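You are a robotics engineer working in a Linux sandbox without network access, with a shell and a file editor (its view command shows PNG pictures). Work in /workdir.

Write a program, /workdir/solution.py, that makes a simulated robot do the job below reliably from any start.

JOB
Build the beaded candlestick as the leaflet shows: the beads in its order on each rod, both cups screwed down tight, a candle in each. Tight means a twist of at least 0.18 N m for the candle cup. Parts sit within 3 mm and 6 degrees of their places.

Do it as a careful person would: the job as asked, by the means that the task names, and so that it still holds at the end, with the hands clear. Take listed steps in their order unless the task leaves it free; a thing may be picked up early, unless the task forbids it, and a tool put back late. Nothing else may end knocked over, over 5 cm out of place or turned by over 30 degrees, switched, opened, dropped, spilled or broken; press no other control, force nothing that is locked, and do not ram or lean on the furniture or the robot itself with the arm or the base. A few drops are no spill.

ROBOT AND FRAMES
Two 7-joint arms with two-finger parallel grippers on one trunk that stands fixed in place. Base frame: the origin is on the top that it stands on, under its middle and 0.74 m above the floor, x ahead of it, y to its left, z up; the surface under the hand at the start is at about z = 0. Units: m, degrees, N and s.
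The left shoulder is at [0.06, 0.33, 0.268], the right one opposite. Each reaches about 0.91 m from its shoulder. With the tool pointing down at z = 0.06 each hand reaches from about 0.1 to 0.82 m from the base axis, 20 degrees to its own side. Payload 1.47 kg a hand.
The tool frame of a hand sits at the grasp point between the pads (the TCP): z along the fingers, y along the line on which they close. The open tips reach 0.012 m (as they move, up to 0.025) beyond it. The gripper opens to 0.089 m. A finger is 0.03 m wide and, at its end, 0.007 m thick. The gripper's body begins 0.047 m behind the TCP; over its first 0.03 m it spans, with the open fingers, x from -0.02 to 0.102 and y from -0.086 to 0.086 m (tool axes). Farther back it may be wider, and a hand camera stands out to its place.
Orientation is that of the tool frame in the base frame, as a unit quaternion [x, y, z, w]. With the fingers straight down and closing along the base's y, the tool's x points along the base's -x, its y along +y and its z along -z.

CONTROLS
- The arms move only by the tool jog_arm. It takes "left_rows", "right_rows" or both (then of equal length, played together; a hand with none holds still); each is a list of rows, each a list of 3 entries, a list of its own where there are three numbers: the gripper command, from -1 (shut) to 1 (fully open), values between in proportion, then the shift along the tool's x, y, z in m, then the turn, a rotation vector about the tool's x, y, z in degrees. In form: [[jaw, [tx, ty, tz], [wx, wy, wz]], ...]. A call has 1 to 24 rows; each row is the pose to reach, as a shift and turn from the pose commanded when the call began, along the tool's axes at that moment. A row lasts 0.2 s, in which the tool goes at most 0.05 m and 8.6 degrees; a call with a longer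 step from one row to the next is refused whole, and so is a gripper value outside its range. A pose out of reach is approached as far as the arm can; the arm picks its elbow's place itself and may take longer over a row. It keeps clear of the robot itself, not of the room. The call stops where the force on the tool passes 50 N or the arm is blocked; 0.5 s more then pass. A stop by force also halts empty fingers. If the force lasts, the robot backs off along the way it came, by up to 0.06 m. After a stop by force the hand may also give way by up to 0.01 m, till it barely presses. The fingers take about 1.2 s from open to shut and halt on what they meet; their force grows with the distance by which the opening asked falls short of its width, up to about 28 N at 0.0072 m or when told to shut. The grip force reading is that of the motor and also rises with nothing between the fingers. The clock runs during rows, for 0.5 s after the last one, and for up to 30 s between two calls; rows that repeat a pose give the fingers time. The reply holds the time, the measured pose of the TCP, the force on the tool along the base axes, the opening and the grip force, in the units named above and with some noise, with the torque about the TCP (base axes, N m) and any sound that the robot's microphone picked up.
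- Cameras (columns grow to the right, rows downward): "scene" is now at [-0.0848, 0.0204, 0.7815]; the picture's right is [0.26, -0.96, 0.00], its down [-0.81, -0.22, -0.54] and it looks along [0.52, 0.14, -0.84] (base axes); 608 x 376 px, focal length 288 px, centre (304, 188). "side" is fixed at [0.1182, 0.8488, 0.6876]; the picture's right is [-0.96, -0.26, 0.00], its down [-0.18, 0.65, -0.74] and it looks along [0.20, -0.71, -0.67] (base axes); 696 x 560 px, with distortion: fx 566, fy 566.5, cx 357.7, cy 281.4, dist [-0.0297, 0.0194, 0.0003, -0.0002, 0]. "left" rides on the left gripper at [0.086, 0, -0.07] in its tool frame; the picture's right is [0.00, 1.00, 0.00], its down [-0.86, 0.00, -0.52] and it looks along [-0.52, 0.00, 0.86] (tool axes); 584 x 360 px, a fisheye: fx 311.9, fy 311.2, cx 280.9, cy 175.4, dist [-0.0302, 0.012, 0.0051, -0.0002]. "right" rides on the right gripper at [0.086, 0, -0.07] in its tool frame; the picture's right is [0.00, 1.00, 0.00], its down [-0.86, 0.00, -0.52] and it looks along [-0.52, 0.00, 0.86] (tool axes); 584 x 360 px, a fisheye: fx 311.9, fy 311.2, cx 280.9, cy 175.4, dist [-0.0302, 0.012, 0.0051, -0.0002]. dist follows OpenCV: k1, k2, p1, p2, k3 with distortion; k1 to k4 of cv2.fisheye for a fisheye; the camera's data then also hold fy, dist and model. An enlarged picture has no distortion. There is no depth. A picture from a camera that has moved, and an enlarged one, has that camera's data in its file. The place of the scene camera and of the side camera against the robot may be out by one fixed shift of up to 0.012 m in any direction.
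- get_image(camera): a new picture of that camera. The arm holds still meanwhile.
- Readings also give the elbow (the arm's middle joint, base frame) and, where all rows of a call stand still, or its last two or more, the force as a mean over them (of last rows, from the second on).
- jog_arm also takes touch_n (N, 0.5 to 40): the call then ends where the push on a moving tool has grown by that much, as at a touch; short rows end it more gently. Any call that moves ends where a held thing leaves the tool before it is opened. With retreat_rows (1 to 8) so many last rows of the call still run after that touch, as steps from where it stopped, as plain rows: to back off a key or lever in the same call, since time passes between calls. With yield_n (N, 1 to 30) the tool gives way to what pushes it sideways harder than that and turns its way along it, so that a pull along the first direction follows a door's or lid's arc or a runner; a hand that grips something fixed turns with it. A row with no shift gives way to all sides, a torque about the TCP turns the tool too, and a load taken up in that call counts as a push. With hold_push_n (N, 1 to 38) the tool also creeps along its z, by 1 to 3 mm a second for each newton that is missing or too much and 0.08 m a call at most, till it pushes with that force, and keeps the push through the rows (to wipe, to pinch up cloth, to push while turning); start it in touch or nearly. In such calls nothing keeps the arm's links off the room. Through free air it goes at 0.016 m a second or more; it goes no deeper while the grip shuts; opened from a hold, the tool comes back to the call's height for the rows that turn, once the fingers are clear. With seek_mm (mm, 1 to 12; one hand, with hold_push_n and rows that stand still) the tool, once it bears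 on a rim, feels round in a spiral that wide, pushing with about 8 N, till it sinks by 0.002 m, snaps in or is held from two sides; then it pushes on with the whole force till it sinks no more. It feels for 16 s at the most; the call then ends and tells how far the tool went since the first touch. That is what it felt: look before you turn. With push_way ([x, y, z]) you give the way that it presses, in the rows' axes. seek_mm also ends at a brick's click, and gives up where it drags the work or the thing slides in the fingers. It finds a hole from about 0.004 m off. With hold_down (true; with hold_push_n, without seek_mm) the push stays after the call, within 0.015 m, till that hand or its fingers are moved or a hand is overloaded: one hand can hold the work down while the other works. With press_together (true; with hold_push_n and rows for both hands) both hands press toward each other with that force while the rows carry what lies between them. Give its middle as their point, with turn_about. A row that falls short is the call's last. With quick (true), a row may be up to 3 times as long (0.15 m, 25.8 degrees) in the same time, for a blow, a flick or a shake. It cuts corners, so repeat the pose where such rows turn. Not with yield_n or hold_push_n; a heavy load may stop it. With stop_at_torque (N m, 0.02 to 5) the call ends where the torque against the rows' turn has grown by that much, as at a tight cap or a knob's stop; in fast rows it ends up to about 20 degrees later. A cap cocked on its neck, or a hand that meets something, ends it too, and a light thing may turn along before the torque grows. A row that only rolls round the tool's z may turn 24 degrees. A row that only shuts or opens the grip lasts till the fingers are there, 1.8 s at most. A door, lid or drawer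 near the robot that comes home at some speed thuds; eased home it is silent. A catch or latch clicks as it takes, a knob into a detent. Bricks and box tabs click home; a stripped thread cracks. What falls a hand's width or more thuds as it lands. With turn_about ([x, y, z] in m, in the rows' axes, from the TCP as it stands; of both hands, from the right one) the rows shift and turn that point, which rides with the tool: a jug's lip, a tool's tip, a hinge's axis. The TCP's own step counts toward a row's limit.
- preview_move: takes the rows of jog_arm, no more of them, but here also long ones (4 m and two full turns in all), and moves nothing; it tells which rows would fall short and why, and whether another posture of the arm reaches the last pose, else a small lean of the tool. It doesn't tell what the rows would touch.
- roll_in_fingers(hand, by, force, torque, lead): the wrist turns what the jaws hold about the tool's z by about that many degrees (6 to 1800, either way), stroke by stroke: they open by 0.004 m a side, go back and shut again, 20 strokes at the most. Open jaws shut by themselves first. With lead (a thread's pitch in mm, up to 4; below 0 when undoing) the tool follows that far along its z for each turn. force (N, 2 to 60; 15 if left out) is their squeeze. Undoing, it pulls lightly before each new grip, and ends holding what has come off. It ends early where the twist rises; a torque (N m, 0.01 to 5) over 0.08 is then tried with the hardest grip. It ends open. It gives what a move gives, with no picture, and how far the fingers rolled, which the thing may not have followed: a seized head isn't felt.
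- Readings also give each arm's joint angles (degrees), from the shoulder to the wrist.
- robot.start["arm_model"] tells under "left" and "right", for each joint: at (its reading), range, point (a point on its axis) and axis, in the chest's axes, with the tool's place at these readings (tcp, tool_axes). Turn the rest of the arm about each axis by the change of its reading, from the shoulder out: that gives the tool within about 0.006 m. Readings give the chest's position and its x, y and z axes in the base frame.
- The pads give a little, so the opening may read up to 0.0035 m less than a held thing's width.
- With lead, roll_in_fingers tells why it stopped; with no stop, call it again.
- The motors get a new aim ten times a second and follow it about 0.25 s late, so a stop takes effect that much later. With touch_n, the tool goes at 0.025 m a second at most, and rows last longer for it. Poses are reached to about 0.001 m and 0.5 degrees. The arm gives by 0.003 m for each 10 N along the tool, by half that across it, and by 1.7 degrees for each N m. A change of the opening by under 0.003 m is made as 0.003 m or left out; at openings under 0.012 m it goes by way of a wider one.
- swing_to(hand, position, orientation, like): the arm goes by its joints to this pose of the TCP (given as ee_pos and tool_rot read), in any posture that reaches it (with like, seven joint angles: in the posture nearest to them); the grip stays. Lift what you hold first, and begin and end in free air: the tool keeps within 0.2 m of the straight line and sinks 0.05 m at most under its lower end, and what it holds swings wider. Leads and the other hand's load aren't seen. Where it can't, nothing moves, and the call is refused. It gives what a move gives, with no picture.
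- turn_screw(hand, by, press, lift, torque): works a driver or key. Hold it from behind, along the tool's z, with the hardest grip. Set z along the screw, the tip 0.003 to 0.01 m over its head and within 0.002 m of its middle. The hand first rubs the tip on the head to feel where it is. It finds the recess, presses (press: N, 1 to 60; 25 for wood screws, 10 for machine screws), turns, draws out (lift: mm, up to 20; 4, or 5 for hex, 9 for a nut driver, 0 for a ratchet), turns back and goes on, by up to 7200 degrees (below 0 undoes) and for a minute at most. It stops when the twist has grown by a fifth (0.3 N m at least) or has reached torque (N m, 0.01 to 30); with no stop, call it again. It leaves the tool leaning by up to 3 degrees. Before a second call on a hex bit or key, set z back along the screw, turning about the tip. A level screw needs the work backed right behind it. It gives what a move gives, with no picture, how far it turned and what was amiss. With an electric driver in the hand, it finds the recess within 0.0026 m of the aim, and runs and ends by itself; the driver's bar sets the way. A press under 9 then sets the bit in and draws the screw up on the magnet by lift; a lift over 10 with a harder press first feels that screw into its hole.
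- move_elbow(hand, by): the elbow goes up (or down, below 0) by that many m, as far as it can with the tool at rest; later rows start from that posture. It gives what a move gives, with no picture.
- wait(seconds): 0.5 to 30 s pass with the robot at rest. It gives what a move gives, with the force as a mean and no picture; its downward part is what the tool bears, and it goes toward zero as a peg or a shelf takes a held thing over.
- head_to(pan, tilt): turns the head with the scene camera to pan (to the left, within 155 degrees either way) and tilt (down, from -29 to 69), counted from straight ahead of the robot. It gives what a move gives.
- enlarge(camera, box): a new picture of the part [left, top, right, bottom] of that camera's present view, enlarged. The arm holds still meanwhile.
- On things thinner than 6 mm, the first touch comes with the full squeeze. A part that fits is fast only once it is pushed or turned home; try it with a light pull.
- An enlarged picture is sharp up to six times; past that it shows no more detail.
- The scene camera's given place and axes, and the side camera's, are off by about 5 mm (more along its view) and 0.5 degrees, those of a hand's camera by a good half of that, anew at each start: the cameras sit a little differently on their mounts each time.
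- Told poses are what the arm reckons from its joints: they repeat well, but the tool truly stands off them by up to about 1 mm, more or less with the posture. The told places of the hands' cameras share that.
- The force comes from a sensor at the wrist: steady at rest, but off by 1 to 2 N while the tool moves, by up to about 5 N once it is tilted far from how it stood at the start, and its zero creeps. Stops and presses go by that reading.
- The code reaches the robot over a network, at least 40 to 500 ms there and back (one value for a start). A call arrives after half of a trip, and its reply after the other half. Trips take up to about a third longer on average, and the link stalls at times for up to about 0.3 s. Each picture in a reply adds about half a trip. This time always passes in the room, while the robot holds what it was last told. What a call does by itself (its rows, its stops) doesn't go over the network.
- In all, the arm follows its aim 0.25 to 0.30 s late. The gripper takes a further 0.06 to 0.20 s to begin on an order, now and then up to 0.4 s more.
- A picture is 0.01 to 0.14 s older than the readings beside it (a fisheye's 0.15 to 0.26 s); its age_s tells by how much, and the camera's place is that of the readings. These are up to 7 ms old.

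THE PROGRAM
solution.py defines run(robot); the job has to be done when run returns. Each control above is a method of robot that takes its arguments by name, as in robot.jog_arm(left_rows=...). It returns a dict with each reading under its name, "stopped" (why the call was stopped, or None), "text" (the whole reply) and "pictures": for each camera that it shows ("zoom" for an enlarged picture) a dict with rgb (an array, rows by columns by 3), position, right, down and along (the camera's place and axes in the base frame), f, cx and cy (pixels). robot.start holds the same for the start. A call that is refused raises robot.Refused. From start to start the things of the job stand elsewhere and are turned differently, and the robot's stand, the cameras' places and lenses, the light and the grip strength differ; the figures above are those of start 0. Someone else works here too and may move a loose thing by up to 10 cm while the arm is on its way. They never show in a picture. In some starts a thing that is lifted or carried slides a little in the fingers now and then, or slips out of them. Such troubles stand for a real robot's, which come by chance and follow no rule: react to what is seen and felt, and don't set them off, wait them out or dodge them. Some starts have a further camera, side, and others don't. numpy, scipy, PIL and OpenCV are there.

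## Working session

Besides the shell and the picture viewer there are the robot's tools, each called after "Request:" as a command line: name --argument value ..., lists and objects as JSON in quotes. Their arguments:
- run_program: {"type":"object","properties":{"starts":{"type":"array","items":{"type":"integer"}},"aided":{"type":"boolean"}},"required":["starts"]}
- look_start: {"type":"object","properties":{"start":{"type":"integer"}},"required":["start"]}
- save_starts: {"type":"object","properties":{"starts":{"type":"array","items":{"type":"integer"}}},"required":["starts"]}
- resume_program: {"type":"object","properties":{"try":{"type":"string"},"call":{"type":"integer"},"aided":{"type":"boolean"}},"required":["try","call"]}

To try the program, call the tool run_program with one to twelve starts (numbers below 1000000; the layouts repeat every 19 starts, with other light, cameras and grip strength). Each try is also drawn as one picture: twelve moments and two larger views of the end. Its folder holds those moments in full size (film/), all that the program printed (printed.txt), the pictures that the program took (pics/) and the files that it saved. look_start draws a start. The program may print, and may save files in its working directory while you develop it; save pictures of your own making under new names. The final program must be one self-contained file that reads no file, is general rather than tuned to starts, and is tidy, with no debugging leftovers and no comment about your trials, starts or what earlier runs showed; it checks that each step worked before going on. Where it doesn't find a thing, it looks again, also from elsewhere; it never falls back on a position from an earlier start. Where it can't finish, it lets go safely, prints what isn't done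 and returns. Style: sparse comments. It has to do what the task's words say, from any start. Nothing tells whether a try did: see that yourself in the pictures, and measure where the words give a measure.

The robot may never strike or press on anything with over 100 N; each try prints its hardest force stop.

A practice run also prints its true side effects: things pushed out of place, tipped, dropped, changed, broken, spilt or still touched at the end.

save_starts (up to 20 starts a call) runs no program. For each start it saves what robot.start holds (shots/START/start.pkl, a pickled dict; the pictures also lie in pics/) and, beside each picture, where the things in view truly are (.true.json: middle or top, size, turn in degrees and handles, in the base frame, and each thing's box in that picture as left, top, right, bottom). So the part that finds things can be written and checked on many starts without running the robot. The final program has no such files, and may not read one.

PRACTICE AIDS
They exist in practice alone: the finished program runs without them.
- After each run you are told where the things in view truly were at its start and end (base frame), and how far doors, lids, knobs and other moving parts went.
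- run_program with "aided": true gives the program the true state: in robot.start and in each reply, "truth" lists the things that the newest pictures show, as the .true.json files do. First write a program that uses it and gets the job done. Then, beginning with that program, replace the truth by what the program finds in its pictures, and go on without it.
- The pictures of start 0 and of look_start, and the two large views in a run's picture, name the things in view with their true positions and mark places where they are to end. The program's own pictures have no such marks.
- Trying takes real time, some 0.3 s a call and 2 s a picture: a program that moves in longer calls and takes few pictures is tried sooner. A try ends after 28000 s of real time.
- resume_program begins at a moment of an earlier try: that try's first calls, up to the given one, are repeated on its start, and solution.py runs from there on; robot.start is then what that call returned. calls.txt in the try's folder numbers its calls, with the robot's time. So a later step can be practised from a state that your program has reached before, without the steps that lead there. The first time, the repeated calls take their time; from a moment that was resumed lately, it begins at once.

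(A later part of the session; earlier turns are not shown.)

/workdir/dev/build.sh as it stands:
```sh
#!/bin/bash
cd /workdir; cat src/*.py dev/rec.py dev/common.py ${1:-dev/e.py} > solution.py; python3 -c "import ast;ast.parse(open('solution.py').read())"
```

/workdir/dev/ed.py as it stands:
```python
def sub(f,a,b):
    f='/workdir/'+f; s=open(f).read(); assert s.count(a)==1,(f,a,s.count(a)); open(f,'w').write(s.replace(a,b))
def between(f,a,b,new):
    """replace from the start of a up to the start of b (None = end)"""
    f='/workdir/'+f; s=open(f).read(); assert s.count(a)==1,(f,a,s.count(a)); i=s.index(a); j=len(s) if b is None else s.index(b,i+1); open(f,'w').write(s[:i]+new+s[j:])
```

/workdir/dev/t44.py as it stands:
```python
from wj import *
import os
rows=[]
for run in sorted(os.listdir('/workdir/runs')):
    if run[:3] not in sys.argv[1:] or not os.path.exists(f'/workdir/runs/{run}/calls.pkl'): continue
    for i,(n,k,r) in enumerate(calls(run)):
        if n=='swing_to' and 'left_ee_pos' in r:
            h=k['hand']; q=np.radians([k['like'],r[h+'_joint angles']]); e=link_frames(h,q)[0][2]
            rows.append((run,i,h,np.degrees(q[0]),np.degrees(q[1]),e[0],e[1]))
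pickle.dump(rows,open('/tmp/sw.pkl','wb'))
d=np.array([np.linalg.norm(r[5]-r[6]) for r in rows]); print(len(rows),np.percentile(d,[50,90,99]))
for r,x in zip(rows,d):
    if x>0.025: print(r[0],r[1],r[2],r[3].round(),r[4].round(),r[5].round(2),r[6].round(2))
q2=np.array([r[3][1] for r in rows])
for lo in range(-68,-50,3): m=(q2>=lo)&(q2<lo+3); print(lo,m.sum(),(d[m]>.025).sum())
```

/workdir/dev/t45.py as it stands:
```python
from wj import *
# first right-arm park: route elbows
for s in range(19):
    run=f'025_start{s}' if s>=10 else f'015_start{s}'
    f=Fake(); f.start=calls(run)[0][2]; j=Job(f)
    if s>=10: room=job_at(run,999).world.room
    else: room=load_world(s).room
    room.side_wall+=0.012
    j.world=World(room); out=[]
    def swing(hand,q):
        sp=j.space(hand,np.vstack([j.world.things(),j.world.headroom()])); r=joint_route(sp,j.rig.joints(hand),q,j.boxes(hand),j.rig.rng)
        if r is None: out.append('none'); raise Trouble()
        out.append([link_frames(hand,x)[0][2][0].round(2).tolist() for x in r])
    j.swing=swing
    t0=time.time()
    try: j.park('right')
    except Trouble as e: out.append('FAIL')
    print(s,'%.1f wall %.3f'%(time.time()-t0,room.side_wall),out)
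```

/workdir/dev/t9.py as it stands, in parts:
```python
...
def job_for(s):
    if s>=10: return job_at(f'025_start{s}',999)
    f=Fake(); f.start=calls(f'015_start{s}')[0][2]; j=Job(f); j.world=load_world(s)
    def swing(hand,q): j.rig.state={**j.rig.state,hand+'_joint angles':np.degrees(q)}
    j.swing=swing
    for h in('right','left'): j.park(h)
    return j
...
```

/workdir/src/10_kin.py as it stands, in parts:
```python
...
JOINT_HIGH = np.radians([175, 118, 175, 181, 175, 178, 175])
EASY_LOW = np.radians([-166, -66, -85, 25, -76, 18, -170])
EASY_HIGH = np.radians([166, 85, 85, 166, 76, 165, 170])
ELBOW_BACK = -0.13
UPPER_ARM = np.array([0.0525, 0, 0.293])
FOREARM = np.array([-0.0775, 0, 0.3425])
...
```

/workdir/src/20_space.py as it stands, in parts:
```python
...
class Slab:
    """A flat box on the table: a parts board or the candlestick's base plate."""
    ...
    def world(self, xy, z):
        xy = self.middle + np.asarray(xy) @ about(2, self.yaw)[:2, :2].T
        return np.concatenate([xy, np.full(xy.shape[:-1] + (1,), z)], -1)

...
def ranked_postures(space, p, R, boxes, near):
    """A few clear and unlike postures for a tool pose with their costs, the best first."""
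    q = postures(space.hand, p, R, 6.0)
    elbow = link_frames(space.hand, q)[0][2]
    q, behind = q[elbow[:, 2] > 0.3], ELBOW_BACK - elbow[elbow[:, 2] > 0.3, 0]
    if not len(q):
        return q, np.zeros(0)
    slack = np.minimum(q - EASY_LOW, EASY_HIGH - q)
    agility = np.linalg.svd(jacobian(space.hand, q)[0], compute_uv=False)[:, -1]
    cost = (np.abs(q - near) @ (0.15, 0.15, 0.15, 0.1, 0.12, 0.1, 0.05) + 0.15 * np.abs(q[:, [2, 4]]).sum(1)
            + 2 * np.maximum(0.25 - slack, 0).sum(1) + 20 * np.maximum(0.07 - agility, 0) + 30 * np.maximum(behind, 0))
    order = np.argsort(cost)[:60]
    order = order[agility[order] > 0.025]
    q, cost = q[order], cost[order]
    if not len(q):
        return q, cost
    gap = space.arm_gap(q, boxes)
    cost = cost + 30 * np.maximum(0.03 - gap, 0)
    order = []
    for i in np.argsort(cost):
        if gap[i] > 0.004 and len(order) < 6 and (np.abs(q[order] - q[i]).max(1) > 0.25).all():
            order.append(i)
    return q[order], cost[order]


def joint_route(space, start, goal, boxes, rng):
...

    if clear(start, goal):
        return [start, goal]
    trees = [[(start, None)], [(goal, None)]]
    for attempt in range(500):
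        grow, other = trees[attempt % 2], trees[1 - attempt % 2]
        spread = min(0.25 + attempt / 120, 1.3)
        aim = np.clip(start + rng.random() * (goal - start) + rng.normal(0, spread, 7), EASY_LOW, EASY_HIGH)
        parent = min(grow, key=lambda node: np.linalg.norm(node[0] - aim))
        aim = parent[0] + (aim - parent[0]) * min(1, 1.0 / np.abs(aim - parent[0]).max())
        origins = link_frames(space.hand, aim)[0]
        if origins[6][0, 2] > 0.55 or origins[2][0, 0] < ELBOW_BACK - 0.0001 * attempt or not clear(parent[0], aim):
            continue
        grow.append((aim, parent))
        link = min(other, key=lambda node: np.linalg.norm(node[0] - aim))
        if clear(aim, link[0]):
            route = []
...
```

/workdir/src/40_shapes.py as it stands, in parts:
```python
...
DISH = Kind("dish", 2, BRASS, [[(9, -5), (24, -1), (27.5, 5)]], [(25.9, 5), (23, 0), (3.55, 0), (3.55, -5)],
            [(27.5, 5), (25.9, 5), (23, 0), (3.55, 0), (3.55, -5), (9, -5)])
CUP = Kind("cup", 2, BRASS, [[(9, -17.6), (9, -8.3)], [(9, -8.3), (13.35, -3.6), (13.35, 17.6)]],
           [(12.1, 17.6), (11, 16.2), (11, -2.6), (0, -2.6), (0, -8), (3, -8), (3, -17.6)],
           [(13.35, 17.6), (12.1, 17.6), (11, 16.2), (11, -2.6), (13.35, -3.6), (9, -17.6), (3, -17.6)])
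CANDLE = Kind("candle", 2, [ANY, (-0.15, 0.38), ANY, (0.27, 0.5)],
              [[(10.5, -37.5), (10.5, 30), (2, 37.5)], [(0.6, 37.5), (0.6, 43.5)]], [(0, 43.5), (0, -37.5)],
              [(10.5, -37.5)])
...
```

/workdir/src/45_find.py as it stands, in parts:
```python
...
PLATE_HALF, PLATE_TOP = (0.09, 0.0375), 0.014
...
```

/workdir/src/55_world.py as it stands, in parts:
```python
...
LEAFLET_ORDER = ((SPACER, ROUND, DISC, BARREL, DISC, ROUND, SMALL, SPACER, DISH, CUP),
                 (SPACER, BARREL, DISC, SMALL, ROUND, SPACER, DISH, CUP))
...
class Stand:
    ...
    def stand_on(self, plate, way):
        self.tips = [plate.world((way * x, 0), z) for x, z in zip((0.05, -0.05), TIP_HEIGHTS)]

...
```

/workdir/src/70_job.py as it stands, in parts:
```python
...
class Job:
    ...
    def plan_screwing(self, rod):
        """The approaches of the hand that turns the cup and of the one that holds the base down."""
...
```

```bash
cd /workdir && export OMP_NUM_THREADS=1 OPENBLAS_NUM_THREADS=1 && sed -i 's/EASY_LOW = np.radians(\[-166, -66,/EASY_LOW = np.radians([-166, -56,/' src/10_kin.py && cd dev && (timeout 250 python3 t45.py 2>&1 | cut -c1-200) && cat t9.py && (timeout 200 python3 t44.py 028 | cut -c1-200)
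```

```text
0 0.1 wall -0.513 [[[-0.02, -0.4, 0.55], [-0.06, -0.2, 0.51]]]
1 0.1 wall -0.463 [[[-0.0, -0.37, 0.56], [0.08, -0.3, 0.56], [-0.05, -0.14, 0.47], [-0.12, -0.31, 0.5]]]
2 0.1 wall -0.467 [[[0.01, -0.37, 0.56], [-0.06, -0.35, 0.54], [-0.11, -0.24, 0.5]]]
3 0.1 wall -0.515 [[[-0.03, -0.41, 0.54], [-0.08, -0.23, 0.51]]]
4 0.1 wall -0.515 [[[-0.07, -0.42, 0.52], [-0.08, -0.23, 0.51]]]
5 0.3 wall -0.513 [[[-0.01, -0.41, 0.55], [0.01, -0.36, 0.56], [-0.14, -0.39, 0.48], [-0.1, -0.2, 0.48]]]
6 0.1 wall -0.465 [[[-0.02, -0.37, 0.55], [-0.08, -0.35, 0.53], [-0.11, -0.24, 0.5]]]
7 0.4 wall -0.469 [[[0.05, -0.37, 0.56], [0.06, -0.33, 0.57], [-0.16, -0.27, 0.46], [-0.11, -0.24, 0.5]]]
8 0.1 wall -0.465 [[[0.06, -0.36, 0.56], [0.05, -0.33, 0.57], [-0.11, -0.24, 0.5]]]
9 0.1 wall -0.513 [[[-0.02, -0.42, 0.54], [0.07, -0.32, 0.57], [-0.13, -0.21, 0.46], [-0.06, -0.2, 0.51]]]
10 0.1 wall -0.515 [[[0.02, -0.42, 0.55], [0.03, -0.36, 0.56], [-0.13, -0.4, 0.49], [-0.08, -0.23, 0.51]]]
11 0.1 wall -0.511 [[[0.04, -0.43, 0.55], [0.09, -0.31, 0.56], [-0.1, -0.31, 0.52], [-0.06, -0.2, 0.51]]]
12 0.1 wall -0.465 [[[-0.01, -0.36, 0.56], [0.02, -0.32, 0.56], [-0.11, -0.24, 0.5]]]
13 0.3 wall -0.443 [[[0.06, -0.37, 0.56], [0.12, -0.29, 0.56], [-0.1, -0.16, 0.45], [-0.12, -0.27, 0.5]]]
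14 0.0 wall -0.439 [[[0.03, -0.37, 0.56], [0.03, -0.33, 0.56], [-0.12, -0.27, 0.5]]]
15 0.1 wall -0.465 [[[0.02, -0.38, 0.56], [0.04, -0.33, 0.56], [-0.1, -0.35, 0.52], [-0.11, -0.24, 0.5]]]
16 0.9 wall -0.429 ['none', [[0.05, -0.35, 0.56], [0.15, -0.28, 0.55], [-0.06, -0.18, 0.5], [-0.14, -0.3, 0.49], [-0.12, -0.27, 0.5]]]
17 0.1 wall -0.467 [[[0.01, -0.37, 0.56], [0.03, -0.33, 0.56], [-0.11, -0.24, 0.5]]]
18 0.2 wall -0.517 [[[0.08, -0.29, 0.56], [0.04, -0.26, 0.56], [-0.09, -0.28, 0.52], [-0.08, -0.23, 0.51]]]
from wj import *
def job_for(s):
    if s>=10: return job_at(f'025_start{s}',999)
    f=Fake(); f.start=calls(f'015_start{s}')[0][2]; j=Job(f); j.world=load_world(s)
    def swing(hand,q): j.rig.state={**j.rig.state,hand+'_joint angles':np.degrees(q)}
    j.swing=swing
    for h in('right','left'): j.park(h)
    return j
if __name__=='__main__':
  for s in map(int,sys.argv[1:]):
    j=job_for(s); st=j.world.stand; line=''; T0=time.time()
    miss=[(t['name'],t['centre']) for t in truth(s) if NAME.get(t['name'].split()[0]) and not any(np.linalg.norm(p.at-t['centre'])<0.008 and p.kind is NAME[t['name'].split()[0]] for p in j.world.parts)]
    line+='n%d miss %s weak %s'%(len(j.world.parts),miss,[(p.kind.name,p.at.round(2),round(p.score,2)) for p in j.world.parts if 0<p.score<0.38])
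    steps=[r for i in range(10) for r in(0,1) if i<len(LEAFLET_ORDER[r])]+[1,0]
    for rod in steps:
        kind=(LEAFLET_ORDER[rod]+(CANDLE,))[len(st.stacks[rod])]; t0=time.time()
        parts=[p for p in j.world.parts if p.kind is kind]
        b=j.choose(parts,rod); part=parts[0]
        if not b or b[0].cost>3:
            r=j.choose(parts,None); line+=' | %s direct %s rough %s %s'%(kind.name[:4],b and '%.1f'%b[0].cost,r and '%.1f'%r[0].cost,[(p.at.round(3),p.axis.round(1)) for p in parts] if not(r or b) else '')
            if not b and not r: line+=' WAY %s'%[p.kind.name for p in j.in_the_way(parts)]
            b=b or r
        if b:
            g,d=b; part=g.part
            if g.style.play<FINGER_PLAY: line+=' | %s tight'%kind.name[:4]
            if g.style.placer:
                pl=Placer(st,rod,j.spaces(),j.near()); o=pl.plan(d.hand,g.hold); fall=(o.low+o.R@g.hold.bottom)[2]-pl.seat
                if fall>0.075: line+=' | %s fall %.0f'%(kind.name[:4],1000*fall)
        j.world.parts.remove(part); st.stacks[rod].append(kind)
        if kind is CUP:
            try: ov,pr=j.plan_screwing(rod); line+=' [%s %.1f %.1f]'%(ov.hand[0],ov.cost,pr.cost)
            except Trouble as e: line+=' [FAIL]'
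            st.tight[rod]=True
    print(s,'%.0fs'%(time.time()-T0),line,flush=True)
2035 [0.0027 0.0105 0.0213]
028_start24 86 left [ -41.  -66.   22.  110.  -11.  125. -127.] [ -6. -53.  20. 108. -18. 133. -96.] [-0.11  0.15  0.43] [-0.14  0.29  0.48]
028_start24 640 left [ 43. -51. -52. 129. -54.  90.  96.] [ 39. -47. -51. 130. -51.  86.  94.] [-0.06  0.5   0.48] [-0.06  0.48  0.49]
028_start24 866 right [-31. -63.  61. 154. -53. 112. -99.] [ 49. -24.  -3. 146. -53. 160. -60.] [-0.13 -0.16  0.42] [ 0.02 -0.38  0.56]
028_start24 871 left [ -44.  -56.  -31.  102.  -27.  109. -130.] [ -52.  -52.  -31.  102.  -22.  106. -136.] [-0.12  0.2   0.47] [-0.09  0.19  0.48]
028_start25 326 right [ -41.  -61.   62.  135.   55.  145. -112.] [ -37.  -56.   61.  136.   55.  140. -108.] [-0.09 -0.14  0.43] [-0.09 -0.16  0.45]
028_start26 9 right [ -39.  -60.   53.  115.  -47.  151. -123.] [ -33.  -53.   54.  114.  -46.  157. -115.] [-0.1  -0.15  0.44] [-0.1  -0.18  0.47]
028_start26 66 left [ 44. -66.  18. 147.  76.  62. -88.] [ 71. -61.   8. 149.  59.  40. -79.] [-0.13  0.49  0.43] [-0.02  0.55  0.46]
028_start26 410 left [  32.  -61.  -64.   96.    5.   90. -145.] [  25.  -45.  -72.   94.   20.   94. -158.] [-0.12  0.5   0.43] [-0.1   0.46  0.49]
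028_start26 539 left [ 38. -57. -47. 109.   6. 122.  10.] [ 31. -51. -46. 109.   8. 123.   2.] [-0.09  0.5   0.46] [-0.09  0.47  0.48]
028_start26 540 left [ 30. -61. -72. 110.  40. 130. 100.] [ 23. -36. -81. 106.  45. 146.  79.] [-0.13  0.5   0.42] [-0.07  0.44  0.51]
028_start26 551 left [  45.  -66.  -32.  102.  -24.  102. -106.] [  34.  -60.  -34.  102.  -16.   98. -114.] [-0.1   0.52  0.43] [-0.12  0.49  0.45]
028_start26 615 right [ -31.  -58.   30.  110.   39.  107. -170.] [ -25.  -55.   30.  111.   36.  104. -167.] [-0.12 -0.19  0.46] [-0.12 -0.22  0.47]
028_start32 245 right [ -23.  -56.   50.  120.  -26.   90. -164.] [  -1.  -38.   45.  118.  -41.  103. -148.] [-0.13 -0.21  0.46] [-0.09 -0.29  0.52]
028_start32 794 left [142. -62. -22. 156. -28. 111.  12.] [136. -60. -18. 156. -27. 109.   8.] [0.26 0.46 0.45] [0.24 0.48 0.46]
028_start33 963 right [ -39.  -65.   39.  146.   26.   80. -106.] [ -35.  -62.   37.  147.   22.   78. -102.] [-0.11 -0.15  0.43] [-0.12 -0.17  0.44]
-68 22 4
-65 11 1
-62 25 5
-59 42 4
-56 92 0
-53 167 1
```

```bash
cd /workdir/dev && export OMP_NUM_THREADS=1 OPENBLAS_NUM_THREADS=1 && (timeout 550 python3 t9.py 0 1 2 3 4 5 6 7 8 9 > /tmp/a.txt 2>&1 &  timeout 550 python3 t9.py 10 11 12 13 14 15 16 17 18 > /tmp/b.txt 2>&1; wait); cat /tmp/a.txt /tmp/b.txt | sed 's/array//g' | cut -c1-420
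```

```text
0 17s n20 miss [] weak [] | spac fall 87 [r 0.7 0.6] | cup direct 3.5 rough 2.1  | cup tight [l 0.5 0.7]
1 14s n20 miss [] weak [] [FAIL] | cup direct 4.6 rough 1.4  | cup tight [l 0.5 0.7]
2 15s n20 miss [] weak [] [r 0.7 1.2] [l 0.4 0.8]
3 15s n20 miss [('spacer bead', [0.224, -0.187, 0.006])] weak [] | spac fall 87 | spac direct None rough None [(([0.067, 0.004, 0.01 ]), ([-0. ,  1. ,  0.2]))] WAY [] [l 0.4 0.8] [r 0.6 0.6]
4 16s n20 miss [] weak [] [l 0.6 0.7] [r 0.6 0.5] | cand direct None rough 0.9 
5 18s n20 miss [] weak [] | spac fall 87 | spac direct None rough 4.3  | spac direct None rough None [(([0.141, 0.278, 0.01 ]), ([-0.7, -0.1,  0.7]))] WAY ['candle'] [l 0.5 1.0] | cup direct None rough 0.8  [r 0.6 0.5]
6 14s n20 miss [] weak [] | spac fall 87 [l 0.8 0.8] | cup tight [l 0.7 0.7]
7 15s n20 miss [] weak [] | spac fall 87 [r 0.7 1.1] | cup direct 4.3 rough 1.8  | cup tight [r 0.7 0.5] | cand direct None rough 0.8 
8 14s n20 miss [] weak [] [r 0.6 0.5] [l 0.4 0.9]
9 14s n20 miss [] weak [] | spac fall 87 [r 0.6 0.5] [l 0.4 0.6]
10 20s n20 miss [] weak [] | spac fall 87 | disc direct None rough None [(([0.143, 0.377, 0.011]), ([-0.7, -0. ,  0.7]))] WAY [] [r 0.6 0.6] | cup direct 4.1 rough 1.7  [l 0.5 0.8]
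11 14s n20 miss [] weak [] | spac fall 87 [l 0.5 0.8] [l 0.5 0.8]
12 14s n20 miss [] weak [] [r 0.6 0.7] [l 0.5 0.9]
13 15s n20 miss [] weak [] [l 0.5 0.6] [r 0.7 1.3]
14 16s n20 miss [] weak [] | spac fall 87 | smal direct None rough 3.9  [FAIL] [l 0.5 0.7]
15 14s n20 miss [] weak [] | spac fall 87 [r 0.6 0.7] [l 0.7 0.9] | cand direct None rough 1.5 
16 19s n20 miss [('spacer bead', [0.305, 0.0, 0.015])] weak [('spacer bead', ([0.25, 0.57, 0.01]), np.float64(0.35))] | spac direct 3.3 rough 2.7  [r 0.7 0.9] [FAIL]
17 16s n20 miss [] weak [] | spac fall 87 | roun direct 4.1 rough 1.5  | roun tight | roun direct None rough 3.0  [r 0.7 0.4] | cup direct 4.5 rough 1.4  | cup tight [r 0.6 0.6]
18 18s n20 miss [] weak [] | cup direct None rough 0.5  [r 0.8 1.2] | cup direct None rough 1.3  [l 0.5 0.7]
```

```bash
cd /workdir && export OMP_NUM_THREADS=1 OPENBLAS_NUM_THREADS=1 && sed -i 's/EASY_LOW = np.radians(\[-166, -56,/EASY_LOW = np.radians([-166, -66,/' src/10_kin.py && python3 - <<'E'
import sys; sys.path.insert(0,'dev')
from ed import *
sub('src/10_kin.py',"ELBOW_BACK = -0.13\n","# With the upper arm farther back than this, swing_to may choose another posture than the one asked for.\nELBOW_BACK, SHOULDER_BACK = -0.13, math.radians(-55)\n")
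sub('src/20_space.py',"""    q, behind = q[elbow[:, 2] > 0.3], ELBOW_BACK - elbow[elbow[:, 2] > 0.3, 0]
""","""    behind = 30 * np.maximum(ELBOW_BACK - elbow[:, 0], 0) + 10 * np.maximum(SHOULDER_BACK - q[:, 1], 0)
    q, behind = q[elbow[:, 2] > 0.3], behind[elbow[:, 2] > 0.3]
""")
sub('src/20_space.py'," + 20 * np.maximum(0.07 - agility, 0) + 30 * np.maximum(behind, 0))"," + 20 * np.maximum(0.07 - agility, 0) + behind)")
sub('src/20_space.py',"""        parent = min(grow,""","""        aim[1] = max(aim[1], SHOULDER_BACK - 0.0006 * max(attempt - 200, 0))
        parent = min(grow,""")
E
cd dev; cat > t50.py <<'E'
from t9 import *
for s in map(int,sys.argv[1:]):
    j=job_for(s); st=j.world.stand
    for rod in(1,0):
        st.stacks[1][:]=LEAFLET_ORDER[1]; st.stacks[0][:]=LEAFLET_ORDER[0][:8] if rod else LEAFLET_ORDER[0]; st.tight[1]=not rod
        j.world.parts=[p for p in j.world.parts if p.kind in(CANDLE,CUP,DISH)]
        t0=time.time()
        try:
            ov,pr=j.plan_screwing(rod); print(s,rod,st.tips[rod].round(2),'%.1fs'%(time.time()-t0),ov.hand,'%.1f %.1f'%(ov.cost,pr.cost),np.degrees(ov.q).round(),np.degrees(pr.q).round(),pr.R[:,2].round(1))
        except Trouble as e: print(s,rod,st.tips[rod].round(2),'FAIL')
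E
(timeout 550 python3 t50.py 0 1 2 3 4 5 6 7 8 9 > /tmp/a.txt 2>&1 &  timeout 550 python3 t50.py 10 11 12 13 14 15 16 17 18 > /tmp/b.txt 2>&1; wait); cat /tmp/a.txt /tmp/b.txt | sed 's/  */ /g' | cut -c1-220
```

```text
0 1 [0.39 0.07 0.14] 2.2s right 0.7 0.6 [ 26. 11. 26. 102. -5. 68. -6.] [ -2. 23. -2. 111. 35. 91. -60.] [-0.5 -0.6 -0.6]
0 0 [0.3 0.09 0.17] 2.9s left 0.5 0.7 [ 52. -28. -6. 134. -3. 74. -12.] [ 2. 6. 10. 136. 60. 66. -48.] [-0.3 0.8 -0.6]
1 1 [0.2 0.19 0.14] 2.1s left 2.2 0.6 [ 41. -61. 3. 158. 2. 83. 12.] [ 25. 21. 8. 105. 34. 79. -42.] [-0.6 0.3 -0.7]
1 0 [0.25 0.11 0.17] 2.7s left 0.5 0.7 [ 46. -37. 3. 141. 2. 77. -12.] [ 2. 7. 19. 135. 58. 66. -48.] [-0.4 0.7 -0.6]
2 1 [0.17 0.18 0.14] 2.3s right 0.7 1.2 [ 73. 9. 5. 103. -1. 68. -12.] [136. -18. 19. 159. -23. 85. 66.] [ 0.8 -0.1 -0.6]
2 0 [0.27 0.16 0.17] 2.8s left 0.4 0.8 [ 34. -42. 3. 144. 2. 79. 6.] [ 30. 23. 5. 103. 40. 74. -36.] [-0.5 0.4 -0.7]
3 1 [0.31 0.18 0.14] 2.1s left 0.4 0.8 [ 29. -38. 2. 147. 1. 71. -0.] [-12. 14. 37. 130. 58. 57. -42.] [-0.3 0.7 -0.6]
3 0 [0.39 0.12 0.17] 2.3s left 0.4 0.8 [ 23. -18. 8. 126. 3. 72. -0.] [-12. 14. 37. 130. 58. 57. -42.] [-0.3 0.7 -0.6]
4 1 [0.24 0.15 0.14] 2.2s left 0.5 0.7 [ 41. -46. 3. 151. 2. 74. 12.] [ 2. -9. 13. 153. 57. 72. -54.] [-0.4 0.7 -0.6]
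4 0 [0.19 0.07 0.17] 2.4s right 0.6 0.5 [ 76. -12. -4. 120. -1. 71. 12.] [ 14. 5. -13. 124. 22. 88. -66.] [-0.6 -0.4 -0.7]
5 1 [0.2 0.1 0.14] 2.1s left 0.5 1.1 [ 60. -42. -0. 149. -0. 72. -0.] [ 45. 6. -25. 136. 54. 76. 126.] [-0.5 0.6 -0.6]
5 0 [0.29 0.06 0.17] 2.8s right 0.6 0.6 [ 67. -4. -7. 113. -1. 71. 0.] [-19. -8. 4. 151. 43. 79. -60.] [-0.3 -0.8 -0.6]
6 1 [0.18 0.13 0.14] 2.1s left 0.5 0.8 [ 60. -50. -1. 153. -1. 77. -0.] [ 37. 33. 6. 87. 31. 87. -42.] [-0.6 0.2 -0.7]
6 0 [0.25 0.2 0.17] 2.4s left 0.4 0.7 [ 37. -51. -2. 148. -1. 83. 6.] [ 7. 13. 34. 121. 41. 60. -30.] [-0.5 0.5 -0.7]
7 1 [0.19 0.18 0.14] 2.2s right 0.7 1.1 [ 60. 10. 17. 102. -3. 68. -12.] [ 76. -43. -79. 139. -8. 79. -30.] [-0.5 -0.5 -0.7]
7 0 [0.29 0.15 0.17] 2.6s right 0.7 0.5 [57. 11. 8. 95. -2. 74. 6.] [-23. -9. -14. 151. 29. 85. -66.] [-0.2 -0.8 -0.6]
8 1 [0.34 0.15 0.14] 1.9s left 0.4 0.7 [ 26. -27. 6. 139. 3. 67. -0.] [ 17. 24. 11. 103. 40. 68. -30.] [-0.4 0.5 -0.7]
8 0 [0.44 0.16 0.17] 2.2s left 0.4 0.9 [ 25. -11. -1. 120. -0. 71. -6.] [ 16. 30. 4. 102. 51. 76. 138.] [-0.5 0.6 -0.6]
9 1 [0.26 0.06 0.14] 1.7s right 0.6 0.5 [ 33. -7. 29. 121. 4. 65. 0.] [-28. 4. 21. 126. 24. 85. -60.] [-0.5 -0.5 -0.7]
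9 0 [0.28 0.16 0.17] 2.4s left 0.4 0.6 [ 34. -40. 2. 142. 2. 78. 6.] [ 14. 15. 1. 123. 45. 81. -54.] [-0.6 0.6 -0.6]
10 1 [0.19 0.06 0.14] 2.0s right 0.6 0.6 [ 72. -12. -0. 126. -0. 65. 12.] [ -8. -5. 3. 137. 32. 79. 126.] [-0.4 -0.6 -0.7]
10 0 [0.28 0.11 0.17] 2.4s left 0.5 0.8 [ 51. -33. -4. 138. -2. 75. -12.] [ 4. -18. 24. 151. 58. 63. -36.] [-0.3 0.6 -0.7]
11 1 [0.38 0.18 0.14] 2.1s left 0.5 0.8 [ 20. -23. 5. 136. 2. 66. -6.] [ 4. 24. 19. 113. 48. 70. -42.] [-0.5 0.7 -0.6]
11 0 [0.3 0.12 0.17] 2.7s left 0.5 0.8 [ 42. -31. -0. 137. -0. 74. 12.] [ 4. 24. 19. 113. 48. 70. -42.] [-0.5 0.7 -0.6]
12 1 [0.37 0.18 0.14] 2.1s right 0.6 0.7 [55. 23. 5. 83. -2. 73. 0.] [-30. 13. 3. 125. 36. 86. 120.] [-0.2 -0.8 -0.6]
12 0 [0.29 0.11 0.17] 2.7s left 0.5 0.9 [ 39. -30. 4. 136. 2. 74. 12.] [ 0. 22. 32. 109. 32. 67. -30.] [-0.5 0.5 -0.7]
13 1 [0.24 0.12 0.14] 2.1s left 0.5 0.6 [ 47. -39. 1. 148. 1. 71. -12.] [ 16. 9. 7. 132. 58. 68. -48.] [-0.4 0.7 -0.6]
13 0 [0.19 0.2 0.17] 2.7s right 0.7 1.3 [ 68. 14. 10. 91. -2. 75. -12.] [ 90. -46. -83. 134. -12. 83. -30.] [-0.6 -0.4 -0.7]
14 1 [0.19 0.2 0.14] 2.1s left 2.5 0.6 [ 49. -63. -2. 158. -2. 85. -12.] [ 26. 21. 8. 106. 34. 78. -42.] [-0.6 0.3 -0.7]
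14 0 [0.24 0.11 0.17] 2.4s left 0.5 0.7 [ 46. -39. 4. 141. 2. 77. -12.] [ 1. 6. 21. 136. 58. 66. -48.] [-0.4 0.7 -0.6]
15 1 [0.34 0.16 0.14] 2.0s right 0.6 0.7 [62. 18. -2. 91. 1. 71. 0.] [ 16. -8. -52. 148. 31. 80. -60.] [-0.1 -0.8 -0.6]
15 0 [0.24 0.18 0.17] 3.0s left 0.4 0.9 [ 43. -50. -2. 147. -2. 82. 12.] [ 49. -3. -10. 138. 58. 48. 66.] [-0.2 0.6 -0.7]
16 1 [0.23 0.15 0.14] 1.9s left 0.5 1.1 [ 49. -46. -1. 152. -1. 75. -12.] [ 49. -3. -17. 147. 66. 61. -48.] [-0.4 0.7 -0.6]
16 0 [0.13 0.14 0.17] 2.6s left 1.4 1.1 [ 65. -58. 3. 151. 2. 87. 6.] [ 49. -3. -17. 147. 66. 61. -48.] [-0.4 0.7 -0.6]
17 1 [0.32 0.2 0.14] 2.1s right 0.7 0.4 [56. 24. 10. 83. -4. 74. 6.] [-28. 12. -2. 126. 30. 90. -66.] [-0.3 -0.7 -0.6]
17 0 [0.39 0.12 0.17] 2.7s right 0.6 0.6 [55. 15. -1. 89. 0. 76. -6.] [-17. 16. -3. 120. 37. 87. 120.] [-0.3 -0.7 -0.6]
18 1 [0.19 0.17 0.14] 2.1s right 0.8 1.2 [ 61. 9. 16. 103. -3. 68. -12.] [151. -12. -6. 154. -26. 88. 72.] [ 0.8 0. -0.6]
18 0 [0.27 0.13 0.17] 2.5s right 0.7 0.5 [ 52. 6. 14. 101. -1. 73. 6.] [-32. 0. 9. 141. 32. 86. -66.] [-0.4 -0.7 -0.6]
```

```bash
cd /workdir/dev && export OMP_NUM_THREADS=1 OPENBLAS_NUM_THREADS=1 && cat > t51.py <<'E'
from t9 import *
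rng=np.random.default_rng(int(sys.argv[1]))
j=job_for(14); st=j.world.stand; j.world.parts=[]; j.world.boards=[]
for n in range(int(sys.argv[2])):
    mid=rng.uniform((0.17,0.07),(0.3,0.19)); yaw=rng.uniform(-65,65)
    st.stand_on(Slab(mid,np.radians(yaw),PLATE_HALF,PLATE_TOP),rng.choice([1,-1])); out=''
    for rod in(1,0):
        st.stacks[1][:]=LEAFLET_ORDER[1]; st.stacks[0][:]=LEAFLET_ORDER[0][:8] if rod else LEAFLET_ORDER[0]; st.tight[1]=not rod
        try:
            ov,pr=j.plan_screwing(rod); out+=' | %s %s %.1f %.1f q2 %.0f'%(st.tips[rod][:2].round(2),ov.hand[0],ov.cost,pr.cost,np.degrees(ov.q[1]))
        except Trouble as e: out+=' | %s FAIL'%st.tips[rod][:2].round(2)
    print(out,flush=True)
E
(timeout 550 python3 t51.py 0 30 > /tmp/a.txt 2>&1 &  timeout 550 python3 t51.py 1 30 > /tmp/b.txt 2>&1; wait); cat /tmp/a.txt /tmp/b.txt | sed 's/  */ /g' | cut -c1-220 | grep -E "FAIL|q2 -(5[5-9]|6)|Error"
```

```text
 | [0.23 0.15] l 0.5 0.9 q2 -47 | [0.28 0.06] r 0.5 0.8 q2 -6
 | [0.23 0.08] r 0.5 0.5 q2 -6 | [0.18 0.16] l 0.9 0.6 q2 -57
 | [0.14 0.13] l 1.1 0.6 q2 -57 | [0.23 0.17] l 0.5 0.6 q2 -49
 | [0.24 0.23] l 1.3 0.8 q2 -58 | [0.2 0.15] l 0.4 0.9 q2 -51
 | [0.14 0.15] l 2.2 0.7 q2 -61 | [0.24 0.16] l 0.5 0.8 q2 -47
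 | [0.26 0.12] r 0.6 0.4 q2 4 | [0.17 0.16] l 1.1 0.6 q2 -57
 | [0.21 0.07] r 0.6 0.4 q2 -9 | [0.14 0.15] l 1.2 0.6 q2 -58
 | [0.23 0.21] l 1.0 0.8 q2 -57 | [0.32 0.16] l 0.4 0.8 q2 -33
 | [0.25 0.09] r 0.6 0.6 q2 -2 | [0.2 0.18] l 1.0 0.6 q2 -57
 | [0.18 0.16] l 1.5 0.7 q2 -58 | [0.24 0.09] r 0.5 0.5 q2 -4
 | [0.14 0.11] l 0.6 0.7 q2 -51 | [0.21 0.18] l 0.7 0.7 q2 -55
 | [0.25 0.13] l 0.5 0.8 q2 -42 | [0.3 0.05] r 0.6 0.5 q2 -6
 | [0.22 0.19] l 1.2 0.8 q2 -57 | [0.31 0.15] r 0.7 0.4 q2 12
 | [0.21 0.07] r 0.6 0.4 q2 -9 | [0.17 0.16] l 1.2 0.6 q2 -58
```

```bash
cd /workdir && dev/build.sh && python3 -m pyflakes solution.py 2>&1 | head
```

```text
python3.13: No module named pyflakes
```

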